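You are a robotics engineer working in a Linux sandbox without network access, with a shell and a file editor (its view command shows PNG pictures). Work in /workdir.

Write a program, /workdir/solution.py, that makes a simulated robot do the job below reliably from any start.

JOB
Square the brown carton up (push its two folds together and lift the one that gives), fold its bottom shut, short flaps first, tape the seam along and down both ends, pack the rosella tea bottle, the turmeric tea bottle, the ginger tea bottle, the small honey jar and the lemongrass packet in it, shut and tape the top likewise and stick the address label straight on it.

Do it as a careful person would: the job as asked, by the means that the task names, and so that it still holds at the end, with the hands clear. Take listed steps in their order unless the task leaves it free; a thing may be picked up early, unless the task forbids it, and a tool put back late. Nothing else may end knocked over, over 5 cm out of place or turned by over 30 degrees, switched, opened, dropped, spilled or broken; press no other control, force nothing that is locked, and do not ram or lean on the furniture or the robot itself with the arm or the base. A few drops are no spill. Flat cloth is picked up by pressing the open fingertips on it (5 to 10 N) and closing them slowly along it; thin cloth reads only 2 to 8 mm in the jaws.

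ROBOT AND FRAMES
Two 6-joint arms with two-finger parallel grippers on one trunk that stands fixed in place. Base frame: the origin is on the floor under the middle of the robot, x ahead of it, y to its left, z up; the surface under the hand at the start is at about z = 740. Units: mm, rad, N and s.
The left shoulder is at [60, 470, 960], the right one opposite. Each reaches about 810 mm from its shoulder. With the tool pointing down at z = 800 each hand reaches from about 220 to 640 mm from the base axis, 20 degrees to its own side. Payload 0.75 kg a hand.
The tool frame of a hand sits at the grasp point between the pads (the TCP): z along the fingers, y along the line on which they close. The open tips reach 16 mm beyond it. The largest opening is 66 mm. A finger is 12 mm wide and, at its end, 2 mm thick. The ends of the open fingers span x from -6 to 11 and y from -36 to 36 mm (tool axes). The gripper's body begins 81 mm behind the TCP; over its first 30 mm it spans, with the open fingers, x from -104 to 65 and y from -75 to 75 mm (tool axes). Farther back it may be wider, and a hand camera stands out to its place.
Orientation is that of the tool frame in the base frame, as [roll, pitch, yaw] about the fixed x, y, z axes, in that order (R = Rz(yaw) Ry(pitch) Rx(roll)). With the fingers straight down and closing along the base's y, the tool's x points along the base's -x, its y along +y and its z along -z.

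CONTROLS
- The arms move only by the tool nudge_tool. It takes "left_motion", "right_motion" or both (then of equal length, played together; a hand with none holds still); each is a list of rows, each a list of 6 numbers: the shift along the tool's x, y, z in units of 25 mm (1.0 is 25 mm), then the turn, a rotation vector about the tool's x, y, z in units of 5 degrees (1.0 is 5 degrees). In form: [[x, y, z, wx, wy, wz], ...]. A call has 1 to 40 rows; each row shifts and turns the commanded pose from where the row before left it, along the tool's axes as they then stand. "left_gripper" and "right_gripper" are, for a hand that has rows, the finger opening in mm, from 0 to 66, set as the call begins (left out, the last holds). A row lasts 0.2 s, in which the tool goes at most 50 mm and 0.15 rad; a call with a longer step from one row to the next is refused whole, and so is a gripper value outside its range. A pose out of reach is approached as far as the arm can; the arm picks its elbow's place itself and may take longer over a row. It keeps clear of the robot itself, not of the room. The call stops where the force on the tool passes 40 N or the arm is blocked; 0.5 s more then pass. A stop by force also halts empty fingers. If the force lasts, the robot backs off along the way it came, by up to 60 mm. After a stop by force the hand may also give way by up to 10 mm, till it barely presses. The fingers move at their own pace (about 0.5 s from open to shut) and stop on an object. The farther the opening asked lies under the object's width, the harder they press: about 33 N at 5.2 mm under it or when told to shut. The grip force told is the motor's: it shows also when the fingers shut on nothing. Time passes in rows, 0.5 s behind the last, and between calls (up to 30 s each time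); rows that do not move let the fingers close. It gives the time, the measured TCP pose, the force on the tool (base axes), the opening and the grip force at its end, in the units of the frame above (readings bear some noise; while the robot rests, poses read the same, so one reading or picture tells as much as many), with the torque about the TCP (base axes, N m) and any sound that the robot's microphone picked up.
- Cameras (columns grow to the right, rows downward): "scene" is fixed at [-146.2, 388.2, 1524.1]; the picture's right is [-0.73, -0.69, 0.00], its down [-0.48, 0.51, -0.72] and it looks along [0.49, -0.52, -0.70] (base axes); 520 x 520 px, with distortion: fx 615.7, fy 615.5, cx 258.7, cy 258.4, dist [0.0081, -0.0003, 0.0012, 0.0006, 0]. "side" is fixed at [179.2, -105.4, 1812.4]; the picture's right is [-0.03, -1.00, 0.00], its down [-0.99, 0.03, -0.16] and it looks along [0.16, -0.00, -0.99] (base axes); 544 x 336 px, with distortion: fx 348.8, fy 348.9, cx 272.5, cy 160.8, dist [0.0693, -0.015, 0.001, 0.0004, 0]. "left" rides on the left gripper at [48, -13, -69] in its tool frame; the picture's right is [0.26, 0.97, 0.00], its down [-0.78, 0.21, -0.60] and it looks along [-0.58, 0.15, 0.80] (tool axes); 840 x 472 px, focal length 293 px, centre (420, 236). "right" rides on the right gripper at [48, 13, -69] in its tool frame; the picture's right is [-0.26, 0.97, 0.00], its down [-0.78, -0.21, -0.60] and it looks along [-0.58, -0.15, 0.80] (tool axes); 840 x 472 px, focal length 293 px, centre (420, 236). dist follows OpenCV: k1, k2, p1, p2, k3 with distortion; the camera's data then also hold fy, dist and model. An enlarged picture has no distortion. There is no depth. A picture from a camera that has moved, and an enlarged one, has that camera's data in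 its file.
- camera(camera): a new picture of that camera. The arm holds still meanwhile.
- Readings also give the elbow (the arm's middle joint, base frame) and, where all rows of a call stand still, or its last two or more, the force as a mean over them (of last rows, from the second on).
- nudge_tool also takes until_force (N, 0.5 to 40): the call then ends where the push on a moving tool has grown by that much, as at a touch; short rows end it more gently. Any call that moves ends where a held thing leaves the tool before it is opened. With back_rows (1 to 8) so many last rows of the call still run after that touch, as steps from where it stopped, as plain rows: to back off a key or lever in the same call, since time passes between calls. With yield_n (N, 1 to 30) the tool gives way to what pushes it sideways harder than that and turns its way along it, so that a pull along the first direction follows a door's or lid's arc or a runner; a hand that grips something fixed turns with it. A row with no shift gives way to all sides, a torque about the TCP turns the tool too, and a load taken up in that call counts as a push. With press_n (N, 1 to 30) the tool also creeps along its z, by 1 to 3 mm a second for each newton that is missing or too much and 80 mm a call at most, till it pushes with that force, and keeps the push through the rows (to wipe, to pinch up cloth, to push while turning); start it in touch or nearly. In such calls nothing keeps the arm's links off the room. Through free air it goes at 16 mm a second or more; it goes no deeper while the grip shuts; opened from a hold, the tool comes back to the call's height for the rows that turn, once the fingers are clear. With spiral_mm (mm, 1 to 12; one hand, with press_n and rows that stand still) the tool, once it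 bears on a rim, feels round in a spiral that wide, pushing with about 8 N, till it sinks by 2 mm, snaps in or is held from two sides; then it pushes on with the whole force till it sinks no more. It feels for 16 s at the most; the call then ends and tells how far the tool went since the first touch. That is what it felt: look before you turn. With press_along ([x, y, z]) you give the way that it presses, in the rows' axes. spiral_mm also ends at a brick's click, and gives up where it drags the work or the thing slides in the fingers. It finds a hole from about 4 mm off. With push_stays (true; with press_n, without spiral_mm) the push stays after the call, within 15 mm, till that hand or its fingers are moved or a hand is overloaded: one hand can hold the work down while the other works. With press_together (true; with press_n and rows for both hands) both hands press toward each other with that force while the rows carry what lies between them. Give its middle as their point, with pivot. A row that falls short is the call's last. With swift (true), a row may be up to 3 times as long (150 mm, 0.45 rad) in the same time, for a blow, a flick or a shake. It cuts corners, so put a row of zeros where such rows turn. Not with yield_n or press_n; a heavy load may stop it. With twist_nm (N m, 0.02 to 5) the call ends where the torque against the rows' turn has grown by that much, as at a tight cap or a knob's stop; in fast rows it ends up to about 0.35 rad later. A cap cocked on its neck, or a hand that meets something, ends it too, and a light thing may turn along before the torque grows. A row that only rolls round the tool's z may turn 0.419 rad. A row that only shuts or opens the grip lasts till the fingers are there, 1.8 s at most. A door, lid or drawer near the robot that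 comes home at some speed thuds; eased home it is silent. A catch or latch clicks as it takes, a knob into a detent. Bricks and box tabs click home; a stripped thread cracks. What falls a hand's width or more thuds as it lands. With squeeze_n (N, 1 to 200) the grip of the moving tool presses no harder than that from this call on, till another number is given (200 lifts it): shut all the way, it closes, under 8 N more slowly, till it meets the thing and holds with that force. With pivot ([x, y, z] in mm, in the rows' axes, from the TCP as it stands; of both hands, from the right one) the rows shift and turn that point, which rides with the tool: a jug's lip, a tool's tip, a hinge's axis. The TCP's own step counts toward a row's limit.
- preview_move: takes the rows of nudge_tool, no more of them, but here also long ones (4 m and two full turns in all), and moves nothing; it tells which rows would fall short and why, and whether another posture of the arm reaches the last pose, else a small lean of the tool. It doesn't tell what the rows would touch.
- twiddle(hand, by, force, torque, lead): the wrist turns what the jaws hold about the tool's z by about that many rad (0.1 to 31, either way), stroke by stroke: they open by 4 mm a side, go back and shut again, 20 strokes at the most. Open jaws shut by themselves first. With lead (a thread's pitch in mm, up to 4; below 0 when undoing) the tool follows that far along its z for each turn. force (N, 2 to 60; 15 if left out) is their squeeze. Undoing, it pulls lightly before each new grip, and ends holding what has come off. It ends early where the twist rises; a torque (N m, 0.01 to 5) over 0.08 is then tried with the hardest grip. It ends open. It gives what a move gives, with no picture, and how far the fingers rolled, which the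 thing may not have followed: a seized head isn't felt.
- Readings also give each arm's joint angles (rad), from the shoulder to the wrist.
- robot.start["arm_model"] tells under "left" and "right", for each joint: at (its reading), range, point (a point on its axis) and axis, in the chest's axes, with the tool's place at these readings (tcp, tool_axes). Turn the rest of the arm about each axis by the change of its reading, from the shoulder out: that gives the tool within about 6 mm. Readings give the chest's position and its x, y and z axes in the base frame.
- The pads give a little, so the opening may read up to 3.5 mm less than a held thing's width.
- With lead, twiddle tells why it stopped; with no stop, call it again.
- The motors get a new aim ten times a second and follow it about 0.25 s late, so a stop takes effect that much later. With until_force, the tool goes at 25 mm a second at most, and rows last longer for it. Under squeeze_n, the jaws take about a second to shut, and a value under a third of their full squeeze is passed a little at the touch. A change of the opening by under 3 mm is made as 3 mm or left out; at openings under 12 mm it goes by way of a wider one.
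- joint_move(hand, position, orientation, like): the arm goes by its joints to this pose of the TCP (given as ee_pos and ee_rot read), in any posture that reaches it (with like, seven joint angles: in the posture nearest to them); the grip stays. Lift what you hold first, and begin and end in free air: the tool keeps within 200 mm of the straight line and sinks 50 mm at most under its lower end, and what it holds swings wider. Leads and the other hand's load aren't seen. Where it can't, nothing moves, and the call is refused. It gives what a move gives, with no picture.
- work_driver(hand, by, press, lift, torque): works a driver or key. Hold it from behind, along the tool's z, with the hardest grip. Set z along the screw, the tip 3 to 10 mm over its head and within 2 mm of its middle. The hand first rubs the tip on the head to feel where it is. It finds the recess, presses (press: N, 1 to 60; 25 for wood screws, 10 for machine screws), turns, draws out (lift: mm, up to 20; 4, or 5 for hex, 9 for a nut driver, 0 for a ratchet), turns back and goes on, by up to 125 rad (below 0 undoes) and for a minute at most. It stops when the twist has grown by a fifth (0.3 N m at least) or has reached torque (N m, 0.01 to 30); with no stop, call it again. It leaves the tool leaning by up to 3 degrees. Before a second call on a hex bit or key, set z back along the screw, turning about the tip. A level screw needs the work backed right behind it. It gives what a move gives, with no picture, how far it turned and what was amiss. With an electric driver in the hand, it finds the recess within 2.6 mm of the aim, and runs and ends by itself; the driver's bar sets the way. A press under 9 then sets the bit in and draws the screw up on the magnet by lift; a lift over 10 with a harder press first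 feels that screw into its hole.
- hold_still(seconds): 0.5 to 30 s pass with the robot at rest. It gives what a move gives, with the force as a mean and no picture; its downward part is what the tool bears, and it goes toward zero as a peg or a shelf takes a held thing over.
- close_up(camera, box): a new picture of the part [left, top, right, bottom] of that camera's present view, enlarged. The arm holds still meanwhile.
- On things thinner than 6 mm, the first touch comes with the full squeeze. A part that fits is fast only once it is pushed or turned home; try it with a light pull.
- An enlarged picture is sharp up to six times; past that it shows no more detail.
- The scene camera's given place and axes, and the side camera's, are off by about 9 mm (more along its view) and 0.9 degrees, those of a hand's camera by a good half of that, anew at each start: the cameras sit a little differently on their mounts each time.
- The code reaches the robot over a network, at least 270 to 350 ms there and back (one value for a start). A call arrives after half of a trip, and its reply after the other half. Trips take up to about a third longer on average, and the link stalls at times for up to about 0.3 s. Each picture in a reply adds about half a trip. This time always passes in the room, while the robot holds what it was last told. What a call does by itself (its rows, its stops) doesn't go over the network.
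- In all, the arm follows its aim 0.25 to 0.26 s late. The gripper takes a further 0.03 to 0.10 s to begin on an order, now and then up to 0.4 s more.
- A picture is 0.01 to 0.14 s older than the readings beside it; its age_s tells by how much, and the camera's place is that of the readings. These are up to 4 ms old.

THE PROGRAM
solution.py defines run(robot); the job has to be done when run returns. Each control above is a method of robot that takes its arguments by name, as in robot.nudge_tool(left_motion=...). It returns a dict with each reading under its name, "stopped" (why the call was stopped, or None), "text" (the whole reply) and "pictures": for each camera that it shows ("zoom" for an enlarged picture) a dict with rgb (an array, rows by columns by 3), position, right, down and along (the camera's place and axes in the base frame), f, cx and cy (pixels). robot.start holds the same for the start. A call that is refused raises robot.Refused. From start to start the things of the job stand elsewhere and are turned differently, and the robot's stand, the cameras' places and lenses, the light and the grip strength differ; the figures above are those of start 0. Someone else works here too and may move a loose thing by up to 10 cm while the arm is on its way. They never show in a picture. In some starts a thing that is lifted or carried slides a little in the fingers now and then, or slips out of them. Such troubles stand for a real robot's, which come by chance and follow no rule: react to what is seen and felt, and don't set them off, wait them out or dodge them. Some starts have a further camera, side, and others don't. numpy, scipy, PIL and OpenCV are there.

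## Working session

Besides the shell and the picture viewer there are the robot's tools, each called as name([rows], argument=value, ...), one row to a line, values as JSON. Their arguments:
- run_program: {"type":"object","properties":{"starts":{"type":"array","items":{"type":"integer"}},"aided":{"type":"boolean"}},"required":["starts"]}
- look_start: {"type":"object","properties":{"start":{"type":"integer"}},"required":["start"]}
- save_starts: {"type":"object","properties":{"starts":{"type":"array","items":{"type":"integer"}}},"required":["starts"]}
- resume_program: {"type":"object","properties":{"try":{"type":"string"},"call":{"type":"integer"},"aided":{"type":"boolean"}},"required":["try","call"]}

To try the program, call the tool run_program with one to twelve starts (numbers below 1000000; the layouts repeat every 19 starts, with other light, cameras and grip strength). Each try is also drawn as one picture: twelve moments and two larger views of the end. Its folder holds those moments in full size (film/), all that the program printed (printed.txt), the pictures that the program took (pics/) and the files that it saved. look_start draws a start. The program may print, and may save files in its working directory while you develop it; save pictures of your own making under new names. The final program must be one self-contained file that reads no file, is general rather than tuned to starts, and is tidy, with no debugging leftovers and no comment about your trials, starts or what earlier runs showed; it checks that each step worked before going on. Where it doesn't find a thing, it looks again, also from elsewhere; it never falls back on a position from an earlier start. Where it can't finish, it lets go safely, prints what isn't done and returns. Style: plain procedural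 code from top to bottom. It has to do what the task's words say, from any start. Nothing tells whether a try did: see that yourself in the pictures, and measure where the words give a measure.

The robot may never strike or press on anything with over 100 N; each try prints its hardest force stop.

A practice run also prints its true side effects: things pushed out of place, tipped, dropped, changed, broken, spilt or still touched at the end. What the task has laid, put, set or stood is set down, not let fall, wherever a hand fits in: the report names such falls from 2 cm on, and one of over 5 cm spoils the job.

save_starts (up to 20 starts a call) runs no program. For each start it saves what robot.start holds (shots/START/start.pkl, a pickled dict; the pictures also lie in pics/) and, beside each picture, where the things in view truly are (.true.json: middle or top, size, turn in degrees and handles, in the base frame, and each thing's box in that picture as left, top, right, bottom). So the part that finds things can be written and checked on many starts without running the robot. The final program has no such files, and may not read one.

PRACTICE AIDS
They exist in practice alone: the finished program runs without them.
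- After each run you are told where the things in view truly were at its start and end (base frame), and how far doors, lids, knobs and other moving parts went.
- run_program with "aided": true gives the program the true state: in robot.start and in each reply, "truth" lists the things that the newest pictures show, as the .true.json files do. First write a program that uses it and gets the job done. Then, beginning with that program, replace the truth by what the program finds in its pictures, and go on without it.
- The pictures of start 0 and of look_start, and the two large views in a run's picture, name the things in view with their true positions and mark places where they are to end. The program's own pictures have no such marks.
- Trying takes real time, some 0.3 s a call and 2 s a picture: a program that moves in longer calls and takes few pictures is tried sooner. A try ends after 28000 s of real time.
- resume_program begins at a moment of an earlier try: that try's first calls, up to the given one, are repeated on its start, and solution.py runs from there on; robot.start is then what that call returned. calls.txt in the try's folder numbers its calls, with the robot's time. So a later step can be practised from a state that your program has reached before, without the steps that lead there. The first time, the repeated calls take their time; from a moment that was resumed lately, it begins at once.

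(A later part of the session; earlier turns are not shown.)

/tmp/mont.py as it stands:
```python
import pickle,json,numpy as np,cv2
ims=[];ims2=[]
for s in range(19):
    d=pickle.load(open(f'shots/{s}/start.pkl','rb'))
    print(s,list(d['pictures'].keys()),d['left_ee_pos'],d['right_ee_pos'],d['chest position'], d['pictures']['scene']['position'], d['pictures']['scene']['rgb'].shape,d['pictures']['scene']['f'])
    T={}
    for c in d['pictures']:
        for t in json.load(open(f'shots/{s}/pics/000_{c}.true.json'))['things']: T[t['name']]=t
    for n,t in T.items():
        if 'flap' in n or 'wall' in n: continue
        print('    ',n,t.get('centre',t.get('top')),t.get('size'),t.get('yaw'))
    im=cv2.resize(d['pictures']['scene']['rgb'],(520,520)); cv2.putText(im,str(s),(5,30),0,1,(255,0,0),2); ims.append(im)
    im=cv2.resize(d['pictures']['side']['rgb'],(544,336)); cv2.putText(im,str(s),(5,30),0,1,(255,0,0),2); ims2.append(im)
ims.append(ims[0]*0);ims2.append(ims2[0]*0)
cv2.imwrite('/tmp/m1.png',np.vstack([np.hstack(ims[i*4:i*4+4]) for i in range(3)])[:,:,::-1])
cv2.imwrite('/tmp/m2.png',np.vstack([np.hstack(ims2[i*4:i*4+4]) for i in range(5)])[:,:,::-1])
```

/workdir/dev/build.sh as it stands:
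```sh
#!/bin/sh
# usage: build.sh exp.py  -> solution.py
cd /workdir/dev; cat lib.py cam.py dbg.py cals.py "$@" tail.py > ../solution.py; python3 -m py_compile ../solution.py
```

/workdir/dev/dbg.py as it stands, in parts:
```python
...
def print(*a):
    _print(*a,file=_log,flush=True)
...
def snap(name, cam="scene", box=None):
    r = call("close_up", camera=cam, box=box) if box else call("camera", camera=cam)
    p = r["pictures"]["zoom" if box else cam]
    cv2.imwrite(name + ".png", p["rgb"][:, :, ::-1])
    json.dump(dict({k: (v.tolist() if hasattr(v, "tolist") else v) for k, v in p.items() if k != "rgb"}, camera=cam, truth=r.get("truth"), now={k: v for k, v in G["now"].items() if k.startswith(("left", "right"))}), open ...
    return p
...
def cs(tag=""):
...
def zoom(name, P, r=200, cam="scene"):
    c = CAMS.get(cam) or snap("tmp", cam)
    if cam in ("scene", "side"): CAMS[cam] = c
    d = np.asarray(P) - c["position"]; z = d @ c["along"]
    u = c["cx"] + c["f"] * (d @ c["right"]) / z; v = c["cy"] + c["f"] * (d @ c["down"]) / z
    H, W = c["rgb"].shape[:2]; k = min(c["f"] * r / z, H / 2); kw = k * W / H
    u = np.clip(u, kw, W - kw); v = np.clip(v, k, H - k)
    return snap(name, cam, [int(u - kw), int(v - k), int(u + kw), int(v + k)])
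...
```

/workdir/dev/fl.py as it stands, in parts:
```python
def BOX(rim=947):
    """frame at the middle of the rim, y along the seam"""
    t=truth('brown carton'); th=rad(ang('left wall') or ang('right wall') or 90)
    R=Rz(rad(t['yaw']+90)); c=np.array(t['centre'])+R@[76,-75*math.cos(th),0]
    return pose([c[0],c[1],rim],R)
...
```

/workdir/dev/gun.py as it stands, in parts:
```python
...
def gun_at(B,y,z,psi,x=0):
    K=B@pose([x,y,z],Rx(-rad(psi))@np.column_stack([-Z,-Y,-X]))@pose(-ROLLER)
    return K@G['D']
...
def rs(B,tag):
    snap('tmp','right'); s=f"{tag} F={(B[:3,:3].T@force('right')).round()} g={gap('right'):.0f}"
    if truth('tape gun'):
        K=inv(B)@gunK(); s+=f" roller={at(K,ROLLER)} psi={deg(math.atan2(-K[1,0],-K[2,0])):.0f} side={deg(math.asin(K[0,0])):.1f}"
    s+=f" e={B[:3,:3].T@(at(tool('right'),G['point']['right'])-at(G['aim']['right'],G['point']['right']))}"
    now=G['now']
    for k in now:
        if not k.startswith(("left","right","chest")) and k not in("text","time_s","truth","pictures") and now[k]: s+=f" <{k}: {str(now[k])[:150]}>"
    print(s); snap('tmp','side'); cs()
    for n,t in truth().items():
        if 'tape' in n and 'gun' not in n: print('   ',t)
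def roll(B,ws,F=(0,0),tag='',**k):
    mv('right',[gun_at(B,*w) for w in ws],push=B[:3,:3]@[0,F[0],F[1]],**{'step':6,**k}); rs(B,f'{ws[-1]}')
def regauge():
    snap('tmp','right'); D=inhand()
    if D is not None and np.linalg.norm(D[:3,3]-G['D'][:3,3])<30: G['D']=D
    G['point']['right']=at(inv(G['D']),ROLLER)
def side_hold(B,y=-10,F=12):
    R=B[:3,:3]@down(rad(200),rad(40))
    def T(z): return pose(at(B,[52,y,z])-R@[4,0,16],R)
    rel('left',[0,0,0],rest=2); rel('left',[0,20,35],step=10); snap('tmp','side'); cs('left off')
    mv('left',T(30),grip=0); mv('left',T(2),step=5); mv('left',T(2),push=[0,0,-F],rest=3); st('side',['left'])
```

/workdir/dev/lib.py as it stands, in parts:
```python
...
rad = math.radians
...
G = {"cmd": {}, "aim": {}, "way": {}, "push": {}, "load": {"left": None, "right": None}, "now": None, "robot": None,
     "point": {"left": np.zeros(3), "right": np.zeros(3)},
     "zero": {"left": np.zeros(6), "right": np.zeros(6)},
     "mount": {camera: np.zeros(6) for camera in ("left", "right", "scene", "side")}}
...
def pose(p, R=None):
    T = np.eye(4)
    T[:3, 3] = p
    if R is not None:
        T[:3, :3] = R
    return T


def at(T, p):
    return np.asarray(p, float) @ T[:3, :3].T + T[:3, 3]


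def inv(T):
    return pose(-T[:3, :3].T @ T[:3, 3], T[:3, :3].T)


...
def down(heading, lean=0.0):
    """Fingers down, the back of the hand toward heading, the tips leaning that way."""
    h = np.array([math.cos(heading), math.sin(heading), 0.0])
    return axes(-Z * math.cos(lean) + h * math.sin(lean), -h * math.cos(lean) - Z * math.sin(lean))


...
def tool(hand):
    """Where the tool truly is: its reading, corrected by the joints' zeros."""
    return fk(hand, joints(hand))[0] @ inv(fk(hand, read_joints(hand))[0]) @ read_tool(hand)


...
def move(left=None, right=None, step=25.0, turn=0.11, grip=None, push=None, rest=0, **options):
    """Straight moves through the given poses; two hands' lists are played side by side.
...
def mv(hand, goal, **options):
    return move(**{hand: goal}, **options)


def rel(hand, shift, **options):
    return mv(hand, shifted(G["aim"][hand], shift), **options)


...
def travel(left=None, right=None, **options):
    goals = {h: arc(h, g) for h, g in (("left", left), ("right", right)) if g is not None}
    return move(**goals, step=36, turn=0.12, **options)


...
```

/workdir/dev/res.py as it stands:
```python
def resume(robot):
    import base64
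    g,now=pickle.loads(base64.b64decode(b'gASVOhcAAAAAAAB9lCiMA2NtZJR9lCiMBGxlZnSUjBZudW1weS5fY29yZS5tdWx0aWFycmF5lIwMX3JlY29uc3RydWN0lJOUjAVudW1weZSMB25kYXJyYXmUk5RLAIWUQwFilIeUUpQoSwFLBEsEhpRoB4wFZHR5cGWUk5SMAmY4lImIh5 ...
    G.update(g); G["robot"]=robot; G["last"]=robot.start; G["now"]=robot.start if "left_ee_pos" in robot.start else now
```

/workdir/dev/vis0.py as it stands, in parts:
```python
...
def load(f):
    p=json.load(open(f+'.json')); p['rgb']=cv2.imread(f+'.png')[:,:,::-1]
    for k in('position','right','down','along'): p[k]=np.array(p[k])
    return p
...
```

View /tmp/a.png

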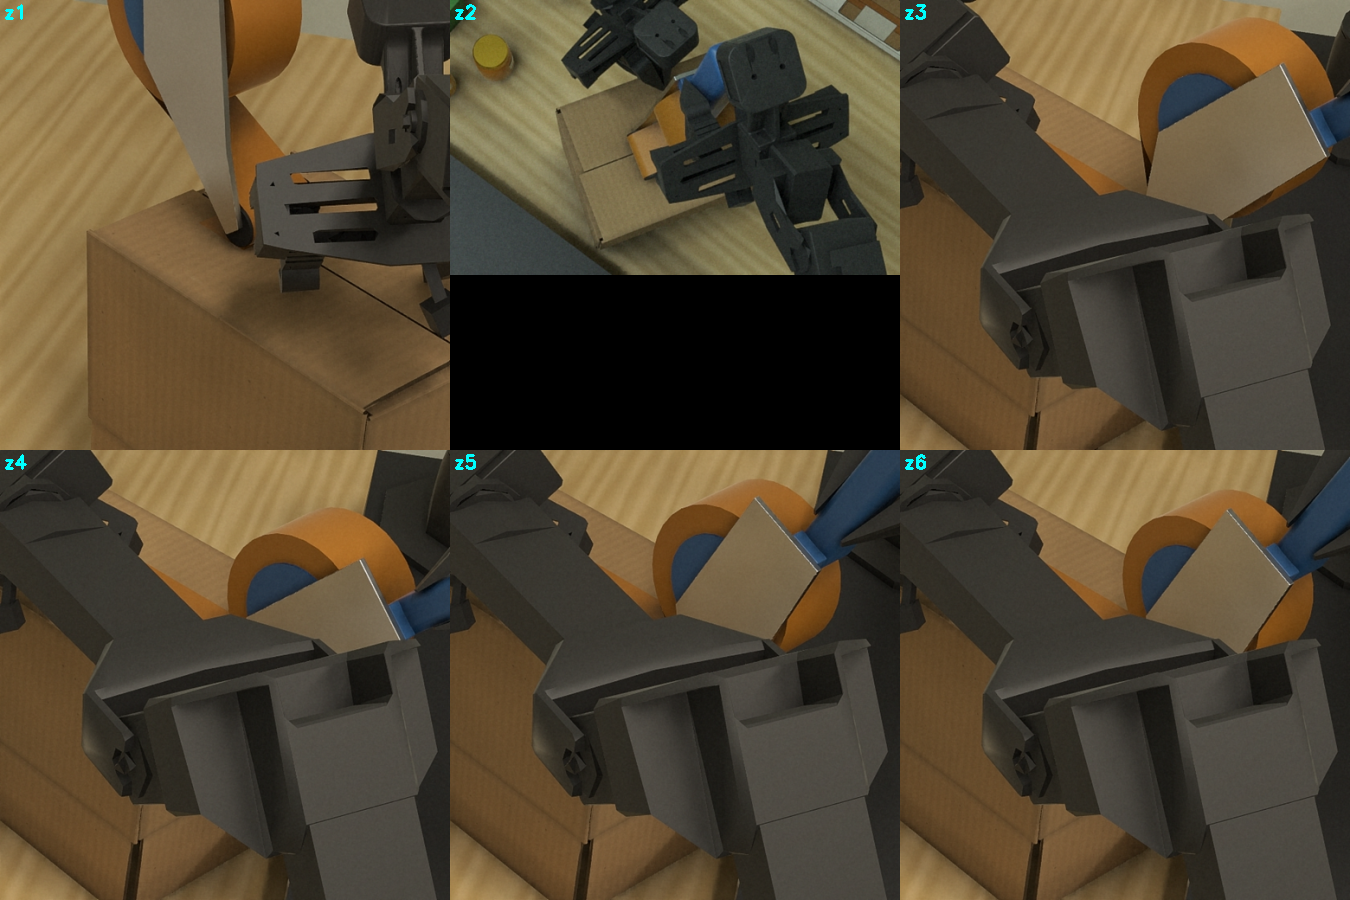

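```bash
cd /workdir/dev
cat >> gun.py <<'E'
def seam(B):
    roll(B,[(-135,-58,-5),(-125,-58,-5)],step=4)
    roll(B,[(-125,-58,-5)],(7,0),rest=3)
    roll(B,[(-125,-6,-5)],(7,0),step=5)
    roll(B,[(-124,6,-4)],(5,-1),step=2)
    roll(B,[(-114,13,-2)],(3.5,-4),step=2)
    roll(B,[(-95,13,0)],(1,-8),step=4)
    roll(B,[(-55,13,0)],(0.5,-9))
    side_hold(B)
    roll(B,[(10,13,0)],(0.5,-9))
    roll(B,[(60,13,25),(100,13,52)],(0.5,-8),turn=0.05)
    roll(B,[(113,13,52),(122,9,52)],(0,-8),step=3)
    roll(B,[(125,0,52)],(-3,-5),step=2)
    roll(B,[(125,-12,52)],(-7,0),step=3)
    roll(B,[(125,-60,52)],(-7,0),step=5)
    roll(B,[(125,-60,44)],(-6,0),turn=0.03)
    roll(B,[(127,-60,36)],(-5,0),turn=0.03)
    roll(B,[(150,-60,36)],(0,0))
def inspect(B,n=''):
    mv('right',[gun_at(B,150,60,25),gun_at(B,-60,80,0,-150)],step=25)
    rel('left',[0,0,0],rest=2); rel('left',[0,30,40],step=10)
    snap('tmp','side'); cs('free')
    travel(left=pose([260,170,930],down(rad(-80),rad(75)))); snap('i1'+n,'left',[280,0,560,160])
    zoom('i2'+n,at(B,[0,0,0]),140,'side'); travel(left=pose([300,330,1000],down(rad(-30)))); zoom('i3'+n,at(B,[0,0,-30]),160)
E
cat > e27.py <<'E'
def run(robot):
    resume(robot); snap('tmp','side'); B=BOX(); print(B[:3,3])
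    G['D'][1,3]=-17; G['point']['right']=at(inv(G['D']),ROLLER)
    travel(right=gun_at(B,-170,-50,-5)); regauge()
    seam(B); inspect(B)
E
sed -i "s/print(s); snap('tmp','side'); cs()/print(s)/" gun.py
./build.sh common.py sq.py st.py fl.py gun.py res.py e27.py && ./dry.py 47 14 128
```

```text
dry: calls 28 time 352 | last: free C=[ 292 -188  881] -32.1/90 bb=90.4 bt=1.1 fb=90.3 ft=0.9 lb=91.1 lw=87.4 rb=92.3 rw=87.4
```

resume_program(try="047_start14", call=128, aided=true)

```text
start 14: the program ran to its end; ended at 363 s after 53 calls; force stops 0; side effects: order gun is still touched; picture: runs/050_start14/film.png
truly, at the start (base frame, mm): brown carton middle [363.0, -75.0, 742.0], turned -90.0 degrees; rosella tea bottle middle [421.0, 278.0, 795.0], turned 113.0 degrees; brown carton inside top [303.0, -75.0, 818.0], turned -90.0 degrees; turmeric tea bottle middle [247.0, 180.0, 795.0], turned -92.0 degrees; ginger tea bottle middle [251.0, 255.0, 795.0], turned -106.0 degrees; small honey jar middle [316.0, 140.0, 772.0], turned 88.0 degrees; lemongrass packet middle [334.0, 259.0, 770.0], turned 87.0 degrees; address label middle [478.0, 175.0, 815.0], turned -90.0 degrees; brown carton left wall middle [363.0, -40.0, 748.0], turned to 2.0 degrees (shut 90.0, open 0.0); brown carton left bottom flap middle [263.0, -40.0, 748.0], turned to 0.0 degrees (shut 90.0, open 0.0); brown carton front bottom flap middle [259.0, -75.0, 742.0], turned to 0.0 degrees (shut 90.0, open 0.0); brown carton left top flap middle [463.0, -40.0, 748.0], turned to 0.0 degrees (shut 90.0, open 0.0); brown carton front top flap middle [467.0, -75.0, 742.0], turned to 0.0 degrees (shut 90.0, open 0.0); brown carton back wall middle [363.0, -225.0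, 751.0], turned to 178.0 degrees (shut 90.0, open 0.0); brown carton back bottom flap middle [259.0, -225.0, 751.0], turned to 0.0 degrees (shut 90.0, open 0.0); brown carton back top flap middle [467.0, -225.0, 751.0], turned to 0.0 degrees (shut 90.0, open 0.0)
truly, at the end (base frame, mm): brown carton middle [279.0, -144.0, 881.0], turned -20.0 degrees; rosella tea bottle middle [421.0, 278.0, 795.0], turned 113.0 degrees; brown carton inside top [306.0, -73.0, 941.0], turned -20.0 degrees; turmeric tea bottle middle [247.0, 180.0, 795.0], turned -92.0 degrees; ginger tea bottle middle [251.0, 255.0, 795.0], turned -106.0 degrees; small honey jar middle [316.0, 140.0, 772.0], turned 88.0 degrees; lemongrass packet middle [334.0, 259.0, 770.0], turned 87.0 degrees; address label middle [478.0, 175.0, 815.0], turned -90.0 degrees; blue tape gun middle [343.0, -314.0, 1164.0], turned 64.0 degrees; label feeder middle [504.0, 175.0, 777.0], turned -90.0 degrees; brown carton front bottom flap middle [293.0, -109.0, 947.0], turned to 90.4 degrees (shut 90.0, open 0.0); brown carton back wall middle [335.0, -1.0, 881.0], turned to 91.1 degrees (shut 90.0, open 0.0); brown carton right bottom flap middle [377.0, -98.0, 940.0], turned to 94.4 degrees (shut 90.0, open 0.0); brown carton back bottom flap middle [322.0, -37.0, 947.0], turned to 90.5 degrees (shut 90.0, open 0.0); brown carton left bottom flap middle [238.0, -48.0, 941.0], turned to 92.6 degrees (shut 90.0, open 0.0); brown carton left wall middle [202.0, -34.0, 881.0], turned to 88.9 degrees (shut 90.0, open 0.0)
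truly, parts that move: brown carton left wall turns from 90 (shut) to 0 (open) degrees: 2 at the start, 2 to 88.9 on the way, 88.9 at the end; brown carton left bottom flap turns from 90 (shut) to 0 (open) degrees: 0 at the start, 0 to 92.7 on the way, 92.6 at the end; brown carton front bottom flap turns from 90 (shut) to 0 (open) degrees: 0 at the start, 0 to 90.4 on the way, 90.4 at the end; brown carton left top flap turns from 90 (shut) to 0 (open) degrees: 0 at the start, 0 to 0 on the way, 0 at the end; brown carton front top flap turns from 90 (shut) to 0 (open) degrees: 0 at the start, 0 to 0 on the way, 0 at the end; brown carton back wall turns from 90 (shut) to 0 (open) degrees: 178 at the start, 91.1 to 178 on the way, 91.1 at the end; brown carton back bottom flap turns from 90 (shut) to 0 (open) degrees: 0 at the start, 0 to 90.5 on the way, 90.5 at the end; brown carton back top flap turns from 90 (shut) to 0 (open) degrees: 0 at the start, -0.7 to 0 on the way, -0.7 at the end
```

```bash
cd /workdir/dev && ./log | cut -c1-250 && ./mont.py -c 3 -w 520 'i*'
```

```text
## /workdir/runs/050_start14
[335.4 -126. 947.]
 tcp in gun [-65.5 -16.9 -5.] beta 49.2 roller [477. -216.6 901.2]
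(-125, -58, -5) F=[8. -7. -3.] g=22 roller=[0.5 -127.1 -57.9] psi=-5 side=0.7 e=[-0.7 -2.6 0.4]
(-125, -58, -5) F=[6. -11. -2.] g=22 roller=[-0.5 -119.8 -57.4] psi=-6 side=-0.2 e=[-0.1 8.5 0.7] <heard: rip>
(-125, -6, -5) F=[-6. -1. -9.] g=23 roller=[3.1 -115.8 -3.7] psi=-7 side=0.5 e=[1.1 13.4 2.3] <heard: rip>
(-124, 6, -4) F=[2. -4. -7.] g=23 roller=[3.2 -110.8 9.9] psi=-6 side=0.6 e=[3. 17.2 4.2]
(-114, 13, -2) F=[7. -9. 2.] g=23 roller=[0.2 -111.3 9.5] psi=-3 side=0.3 e=[-1.8 7.2 -3.6] <heard: rip>
(-95, 13, 0) F=[8. -9. -1.] g=23 roller=[-7.1 -114.9 -2.] psi=2 side=-0.7 e=[-10.6 -16.4 -15.6]
(-55, 13, 0) F=[8. -13. -2.] g=23 roller=[-13.9 -109.8 -5.2] psi=7 side=-1.1 e=[-17.1 -49. -19.] <heard: rip>
left off C=[277 -147 892] -21.1/90 bb=90.3 fb=90.3 lb=91.1 lw=87.4 rb=92.2 rw=87.4
side t=307 |l [383 -77 965] e=[10.1 3.4 1.6] F=[-4 6 18] g=0
(10, 13, 0) F=[10. -14. -2.] g=25 roller=[0.3 -61.8 -2.5] psi=9 side=2.2 e=[-14.2 -61.5 -17.8]
(100, 13, 52) F=[-5. -5. -3.] g=23 roller=[10.6 103.9 4.7] psi=49 side=5.9 e=[-5.4 11.7 -14.8]
(122, 9, 52) F=[-4. -7. -2.] g=23 roller=[12.4 120.4 3.9] psi=50 side=6.4 e=[-4.6 5.4 -10.6] <heard: rip>
(125, 0, 52) F=[1. 2. 4.] g=23 roller=[14.1 111.1 5.8] psi=53 side=6.3 e=[-3.7 -7.6 1.9] <heard: rip>
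(125, -12, 52) F=[-0. 2. 3.] g=22 roller=[20.4 86.3 8.7] psi=57 side=7.0 e=[0. -33.4 20.6] <heard: rip>
(125, -60, 52) F=[1. 1. 10.] g=24 roller=[24.2 72. -2.4] psi=63 side=7.6 e=[6.3 -48.3 50.4] <heard: rip>
(125, -60, 44) F=[5. 6. 9.] g=24 roller=[26.1 71.1 -0.8] psi=55 side=8.8 e=[8.4 -48.1 51.3]
(127, -60, 36) F=[4. 5. 13.] g=24 roller=[28.2 71.1 0.6] psi=47 side=9.7 e=[12.3 -49. 51.9]
(150, -60, 36) F=[-2. -5. 8.] g=26 roller=[26.1 102.3 -3.1] psi=46 side=9.0 e=[13.2 -38.4 44.9] <heard: rip>
free C=[283 -145 881] -19.1/90 bb=90.5 fb=90.4 lb=92.7 lw=88.9 rb=94.4 rw=88.9
['/workdir/runs/050_start14'] 3
```

View /tmp/a.png

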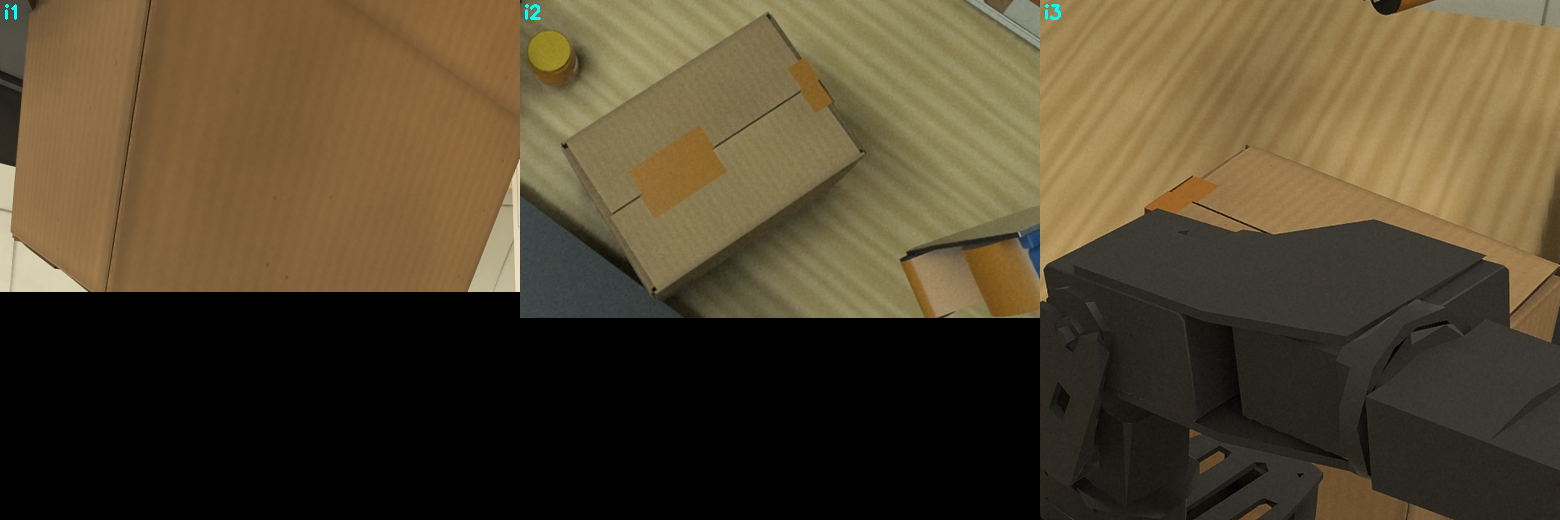

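```bash
cd /workdir/dev
python3 - <<'E'
s=open('gun.py').read()
a=s.index('def seam(B):'); b=s.index('def inspect')
s=s[:a]+'''def roller(B): return at(inv(B)@tool('right'),G['point']['right'])
def both(B,ws,F,hold=14,**k):
    f=B[:3,:3]@[0,F[0],F[1]]
    move(right=[gun_at(B,*w) for w in ws],left=G['aim']['left'],push={'right':f,'left':[-0.7*f[0],-0.7*f[1],-hold]},**{'step':6,**k}); rs(B,f'{ws[-1]} fk={roller(B)}')
def seam(B,N=6):
    both(B,[(-135,-58,-5),(-125,-58,-5)],(0,0),step=4)
    both(B,[(-125,-58,-5)],(N,0),rest=3); wall=roller(B)[1]
    both(B,[(-125,-4,-5)],(N,0),step=5)
    both(B,[(-121,8,-4)],(N,-1),step=2)
    for y,z in((-114,11),(-107,13),(-100,15),(-95,18)):
        both(B,[(y,z,-2)],(4.5,-4),step=2)
        if roller(B)[1]>wall+24: break
    y=roller(B)[1]
    both(B,[(y+5,13,0)],(0.5,-8),step=8)
    both(B,[(-50,13,0)],(0.5,-8))
    side_hold(B)
    both(B,[(10,13,0)],(0.5,-8)); top=roller(B)[2]
    both(B,[(50,13,25),(90,13,52)],(0.5,-7),turn=0.05)
    for y in (112,120,126,132):
        both(B,[(y,13,52)],(0,-7),step=3)
        if roller(B)[2]<top-5: break
    both(B,[(126,-2,52)],(-2,-4),step=2)
    both(B,[(125,-12,52)],(-N,0),step=3)
    both(B,[(125,-60,52)],(-N,0),step=5)
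    both(B,[(125,-60,44)],(-N,0),turn=0.03)
    both(B,[(127,-60,36)],(-5,0),turn=0.03)
    both(B,[(150,-60,36)],(0,0))
'''+s[b:]
s=s.replace("travel(left=pose([260,170,930],down(rad(-80),rad(75)))); snap('i1'+n,'left',[280,0,560,160])","snap('i1'+n,'right')").replace("travel(left=pose([300,330,1000],down(rad(-30))))","travel(left=pose([330,480,950],down(rad(0))))")
open('gun.py','w').write(s)
E
./build.sh common.py sq.py st.py fl.py gun.py res.py e27.py && ./dry.py 47 14 128
```

```text
dry: calls 30 time 351 | last: free C=[ 292 -188  881] -32.1/90 bb=90.4 bt=1.1 fb=90.3 ft=0.9 lb=91.1 lw=87.4 rb=92.3 rw=87.4
```

resume_program(try="047_start14", call=128, aided=true)

```text
start 14: the program ran to its end; ended at 360 s after 54 calls; force stops 0; side effects: order gun is still touched; picture: runs/051_start14/film.png
truly, at the start (base frame, mm): brown carton middle [363.0, -75.0, 742.0], turned -90.0 degrees; rosella tea bottle middle [421.0, 278.0, 795.0], turned 113.0 degrees; brown carton inside top [303.0, -75.0, 818.0], turned -90.0 degrees; turmeric tea bottle middle [247.0, 180.0, 795.0], turned -92.0 degrees; ginger tea bottle middle [251.0, 255.0, 795.0], turned -106.0 degrees; small honey jar middle [316.0, 140.0, 772.0], turned 88.0 degrees; lemongrass packet middle [334.0, 259.0, 770.0], turned 87.0 degrees; address label middle [478.0, 175.0, 815.0], turned -90.0 degrees; brown carton left wall middle [363.0, -40.0, 748.0], turned to 2.0 degrees (shut 90.0, open 0.0); brown carton left bottom flap middle [263.0, -40.0, 748.0], turned to 0.0 degrees (shut 90.0, open 0.0); brown carton front bottom flap middle [259.0, -75.0, 742.0], turned to 0.0 degrees (shut 90.0, open 0.0); brown carton left top flap middle [463.0, -40.0, 748.0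], turned to 0.0 degrees (shut 90.0, open 0.0); brown carton front top flap middle [467.0, -75.0, 742.0], turned to 0.0 degrees (shut 90.0, open 0.0); brown carton back wall middle [363.0, -225.0, 751.0], turned to 178.0 degrees (shut 90.0, open 0.0); brown carton back bottom flap middle [259.0, -225.0, 751.0], turned to 0.0 degrees (shut 90.0, open 0.0); brown carton back top flap middle [467.0, -225.0, 751.0], turned to 0.0 degrees (shut 90.0, open 0.0)
truly, at the end (base frame, mm): brown carton middle [289.0, -186.0, 881.0], turned -32.0 degrees; rosella tea bottle middle [421.0, 278.0, 795.0], turned 113.0 degrees; brown carton inside top [330.0, -121.0, 941.0], turned -32.0 degrees; turmeric tea bottle middle [247.0, 180.0, 795.0], turned -92.0 degrees; ginger tea bottle middle [251.0, 255.0, 795.0], turned -106.0 degrees; small honey jar middle [316.0, 140.0, 772.0], turned 88.0 degrees; lemongrass packet middle [334.0, 259.0, 770.0], turned 87.0 degrees; address label middle [478.0, 175.0, 815.0], turned -90.0 degrees; blue tape gun middle [336.0, -317.0, 1170.0], turned -145.0 degrees; brown carton front bottom flap middle [310.0, -154.0, 947.0], turned to 90.3 degrees (shut 90.0, open 0.0); brown carton right bottom flap middle [396.0, -161.0, 942.0], turned to 92.3 degrees (shut 90.0, open 0.0); brown carton back bottom flap middle [356.0, -92.0, 947.0], turned to 90.4 degrees (shut 90.0, open 0.0); brown carton left bottom flap middle [270.0, -85.0, 942.0], turned to 91.1 degrees (shut 90.0, open 0.0); brown carton right wall middle [428.0, -183.0, 881.0], turned to 87.5 degrees (shut 90.0, open 0.0); label feeder middle [504.0, 175.0, 777.0], turned -90.0 degrees; brown carton back wall middle [376.0, -60.0, 881.0], turned to 92.5 degrees (shut 90.0, open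 0.0)
truly, parts that move: brown carton left wall turns from 90 (shut) to 0 (open) degrees: 2 at the start, 2 to 87.5 on the way, 87.5 at the end; brown carton left bottom flap turns from 90 (shut) to 0 (open) degrees: 0 at the start, 0 to 91.1 on the way, 91.1 at the end; brown carton front bottom flap turns from 90 (shut) to 0 (open) degrees: 0 at the start, 0 to 90.4 on the way, 90.3 at the end; brown carton left top flap turns from 90 (shut) to 0 (open) degrees: 0 at the start, 0 to 0 on the way, -0 at the end; brown carton front top flap turns from 90 (shut) to 0 (open) degrees: 0 at the start, 0 to 0 on the way, 0 at the end; brown carton back wall turns from 90 (shut) to 0 (open) degrees: 178 at the start, 92.5 to 178 on the way, 92.5 at the end; brown carton back bottom flap turns from 90 (shut) to 0 (open) degrees: 0 at the start, 0 to 90.4 on the way, 90.4 at the end; brown carton back top flap turns from 90 (shut) to 0 (open) degrees: 0 at the start, -2.5 to 0.6 on the way, 0.1 at the end
```

```bash
cd /workdir/dev && ./log | cut -c1-250 && ./mont.py -c 3 -w 520 'i*'
```

```text
## /workdir/runs/051_start14
[335.4 -126. 947.]
 tcp in gun [-65.5 -16.9 -5.] beta 49.2 roller [477. -216.6 901.2]
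(-125, -58, -5) fk=[-1.7 -126.8 -57.2] F=[7. -9. -4.] g=22 roller=[-0.3 -126.7 -57.7] psi=-5 side=0.3 e=[-1.7 -1.8 0.8]
(-125, -58, -5) fk=[-2.3 -120.6 -57.7] F=[7. -11. -3.] g=22 roller=[-1.2 -122.7 -57.9] psi=-6 side=0.0 e=[-2.3 4.4 0.3] <heard: rip>
(-125, -4, -5) fk=[-0.4 -116.9 -4.5] F=[-4. -2. -9.] g=22 roller=[1. -119.5 -4.6] psi=-6 side=0.3 e=[-0.4 8.1 -0.5] <heard: rip>
(-121, 8, -4) fk=[7.7 -81.4 18.4] F=[2. -1. -6.] g=22 roller=[5.4 -79.2 16.7] psi=-9 side=0.1 e=[7.7 39.6 10.4] <heard: rip>
(-114, 11, -2) fk=[4.8 -82.1 14.5] F=[7. -6. 3.] g=22 roller=[3.8 -82.1 13.] psi=-6 side=0.1 e=[4.8 31.9 3.5] <heard: rip>
(np.float64(-77.14904578635596), 13, 0) fk=[-1.4 -78.2 14.2] F=[5. -6. 6.] g=22 roller=[-0.5 -77.9 13.3] psi=0 side=0.9 e=[-1.4 -1. 1.2]
(-50, 13, 0) fk=[-2.5 -52.3 14.3] F=[5. -4. 8.] g=22 roller=[-3.6 -51.2 13.2] psi=0 side=0.5 e=[-2.5 -2.3 1.3] <heard: rip>
left off C=[293 -186 881] -32.1/90 bb=90.4 fb=90.4 lb=91.1 lw=87.4 rb=92.3
side t=306 |l [375 -81 965] e=[1.5 -0.3 1.6] F=[1 0 22] g=0
(10, 13, 0) fk=[-1. 9.8 14.1] F=[5. -2. 9.] g=22 roller=[-4.9 10.5 12.5] psi=0 side=0.0 e=[-1. -0.2 1.1] <heard: rip, rip>
(90, 13, 52) fk=[-2.3 92.1 10.9] F=[-3. -5. -0.] g=22 roller=[-8.8 91. 11.4] psi=52 side=-0.4 e=[-2.3 2.1 -2.1] <heard: rip>
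(112, 13, 52) fk=[-1.8 113. 10.9] F=[-5. -6. -0.] g=22 roller=[-9.5 111.6 12.2] psi=51 side=-0.8 e=[-1.8 1. -2.1] <heard: rip>
(120, 13, 52) fk=[-4.9 133.7 -5.6] F=[-5. -7. -6.] g=22 roller=[-12.4 132.6 -6.1] psi=48 side=-1.3 e=[-4.9 13.7 -18.6]
(126, -2, 52) fk=[-3.6 127. -4.9] F=[1. 1. 2.] g=22 roller=[-12.6 125.9 -5.8] psi=51 side=-1.1 e=[-3.6 1. -2.9] <heard: rip>
(125, -12, 52) fk=[3. 123.4 -2.7] F=[2. 10. 4.] g=22 roller=[-12.3 122.7 -4.] psi=53 side=-1.4 e=[3. -1.6 9.3]
(125, -60, 52) fk=[13.4 131.4 -14.9] F=[4. 19. 17.] g=22 roller=[-16.2 129.5 -11.3] psi=59 side=-0.8 e=[13.4 6.4 45.1]
(125, -60, 44) fk=[13.4 133.3 -12.2] F=[4. 18. 16.] g=22 roller=[-16.4 130. -8.5] psi=50 side=0.2 e=[13.4 8.3 47.8]
(127, -60, 36) fk=[17.9 133.6 -8.8] F=[4. 18. 21.] g=22 roller=[-15.9 130. -5.8] psi=41 side=-0.5 e=[17.9 6.6 51.2]
(150, -60, 36) fk=[16.5 145.6 -21.] F=[1. 3. 11.] g=23 roller=[-16. 141.8 -12.9] psi=42 side=-2.4 e=[16.5 -4.4 39.]
free C=[294 -187 881] -31.1/90 bb=90.4 fb=90.3 lb=91.1 lw=87.5 rb=92.3 rw=87.5
['/workdir/runs/051_start14'] 3
```

View /tmp/a.png

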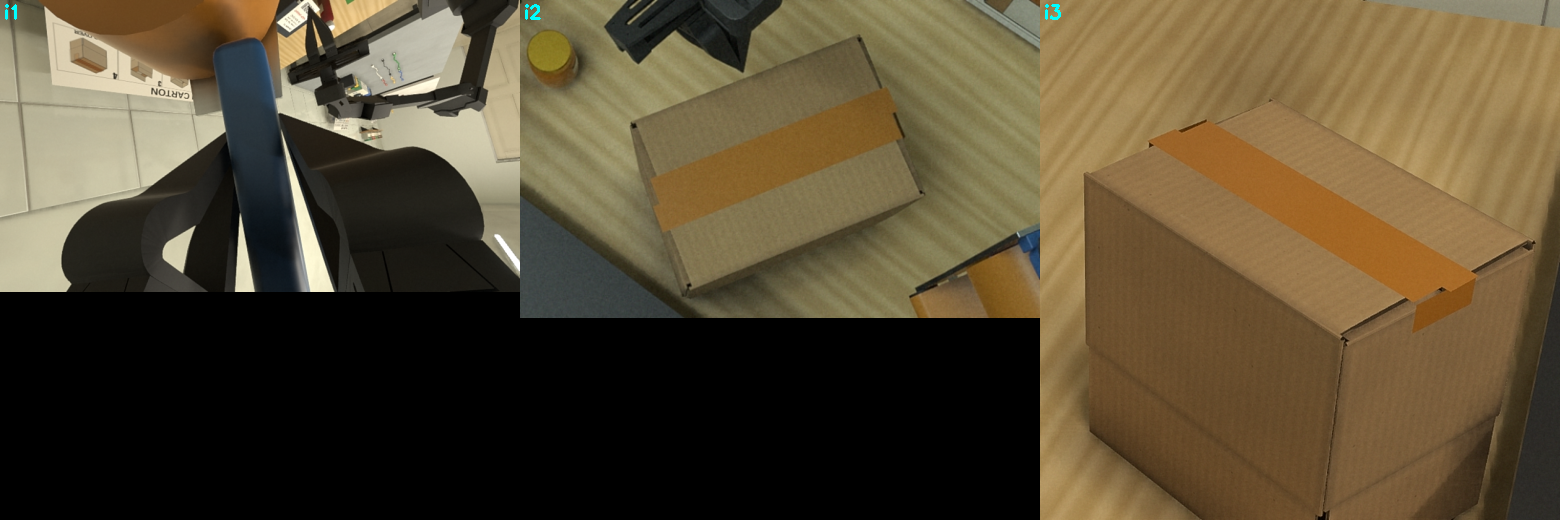

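```bash
cd /workdir/dev && grep -n nudge ../runs/051_start14/calls.txt | tail -13 | cut -c1-40 | tr '\n' ';'; python3 - <<'E'
import pickle,numpy as np
R=pickle.load(open('/workdir/runs/051_start14/rec.pkl','rb'))
for i,r in enumerate(R):
    if r['name']=='nudge_tool' and i>28:
        c=[t for t in r['reply']['truth'] if t['name']=='brown carton']
        print(i+129,np.round(r['reply']['left_ee_pos']),np.round(r['reply']['left_contact_force']),c and (c[0]['centre'],c[0]['yaw'],c[0]['tilt']),r['reply'].get('heard'))
E
```

```text
155:155 320.7 s nudge_tool;157:157 323.6 s nudge_tool;159:159 325.7 s nudge_tool;161:161 328.9 s nudge_tool;163:163 331.2 s nudge_tool;165:165 334.9 s nudge_tool;167:167 337.3 s nudge_tool;169:169 339.8 s nudge_tool;171:171 342.0 s nudge_tool;173:173 347.4 s nudge_tool;174:174 349.0 s nudge_tool;175:175 350.9 s nudge_tool;180:180 358.6 s nudge_tool;159 [364. -82. 955.] [-5.  8. 22.] ([287.0, -187.0, 881.0], -33.0, 90) None
161 [364. -82. 955.] [ 3. -3. 26.] ([287.0, -187.0, 881.0], -33.0, 90) rip
163 [364. -82. 955.] [ 6. -4. 26.] ([287.0, -187.0, 881.0], -33.0, 90) None
165 [364. -83. 955.] [ 4. -4. 22.] ([288.0, -189.0, 881.0], -32.0, 90) None
167 [364. -84. 955.] [ 6. -2. 22.] ([288.0, -189.0, 881.0], -32.0, 90) None
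169 [364. -84. 955.] [-1.  3. 21.] ([288.0, -189.0, 881.0], -32.0, 90) None
171 [364. -84. 955.] [ 2. -3. 22.] ([287.0, -190.0, 881.0], -32.0, 90) None
173 [363. -84. 955.] [ 0. -1. 23.] ([287.0, -190.0, 881.0], -32.0, 90) snap
174 [364. -84. 955.] [-4.  6.  4.] ([287.0, -190.0, 881.0], -32.0, 90) None
175 [365. -52. 995.] [ 10. -12.   0.] ([289.0, -186.0, 881.0], -32.0, 90) None
180 [330. 487. 949.] [ 7. -1.  0.] ([289.0, -186.0, 881.0], -32.0, 90) None
```

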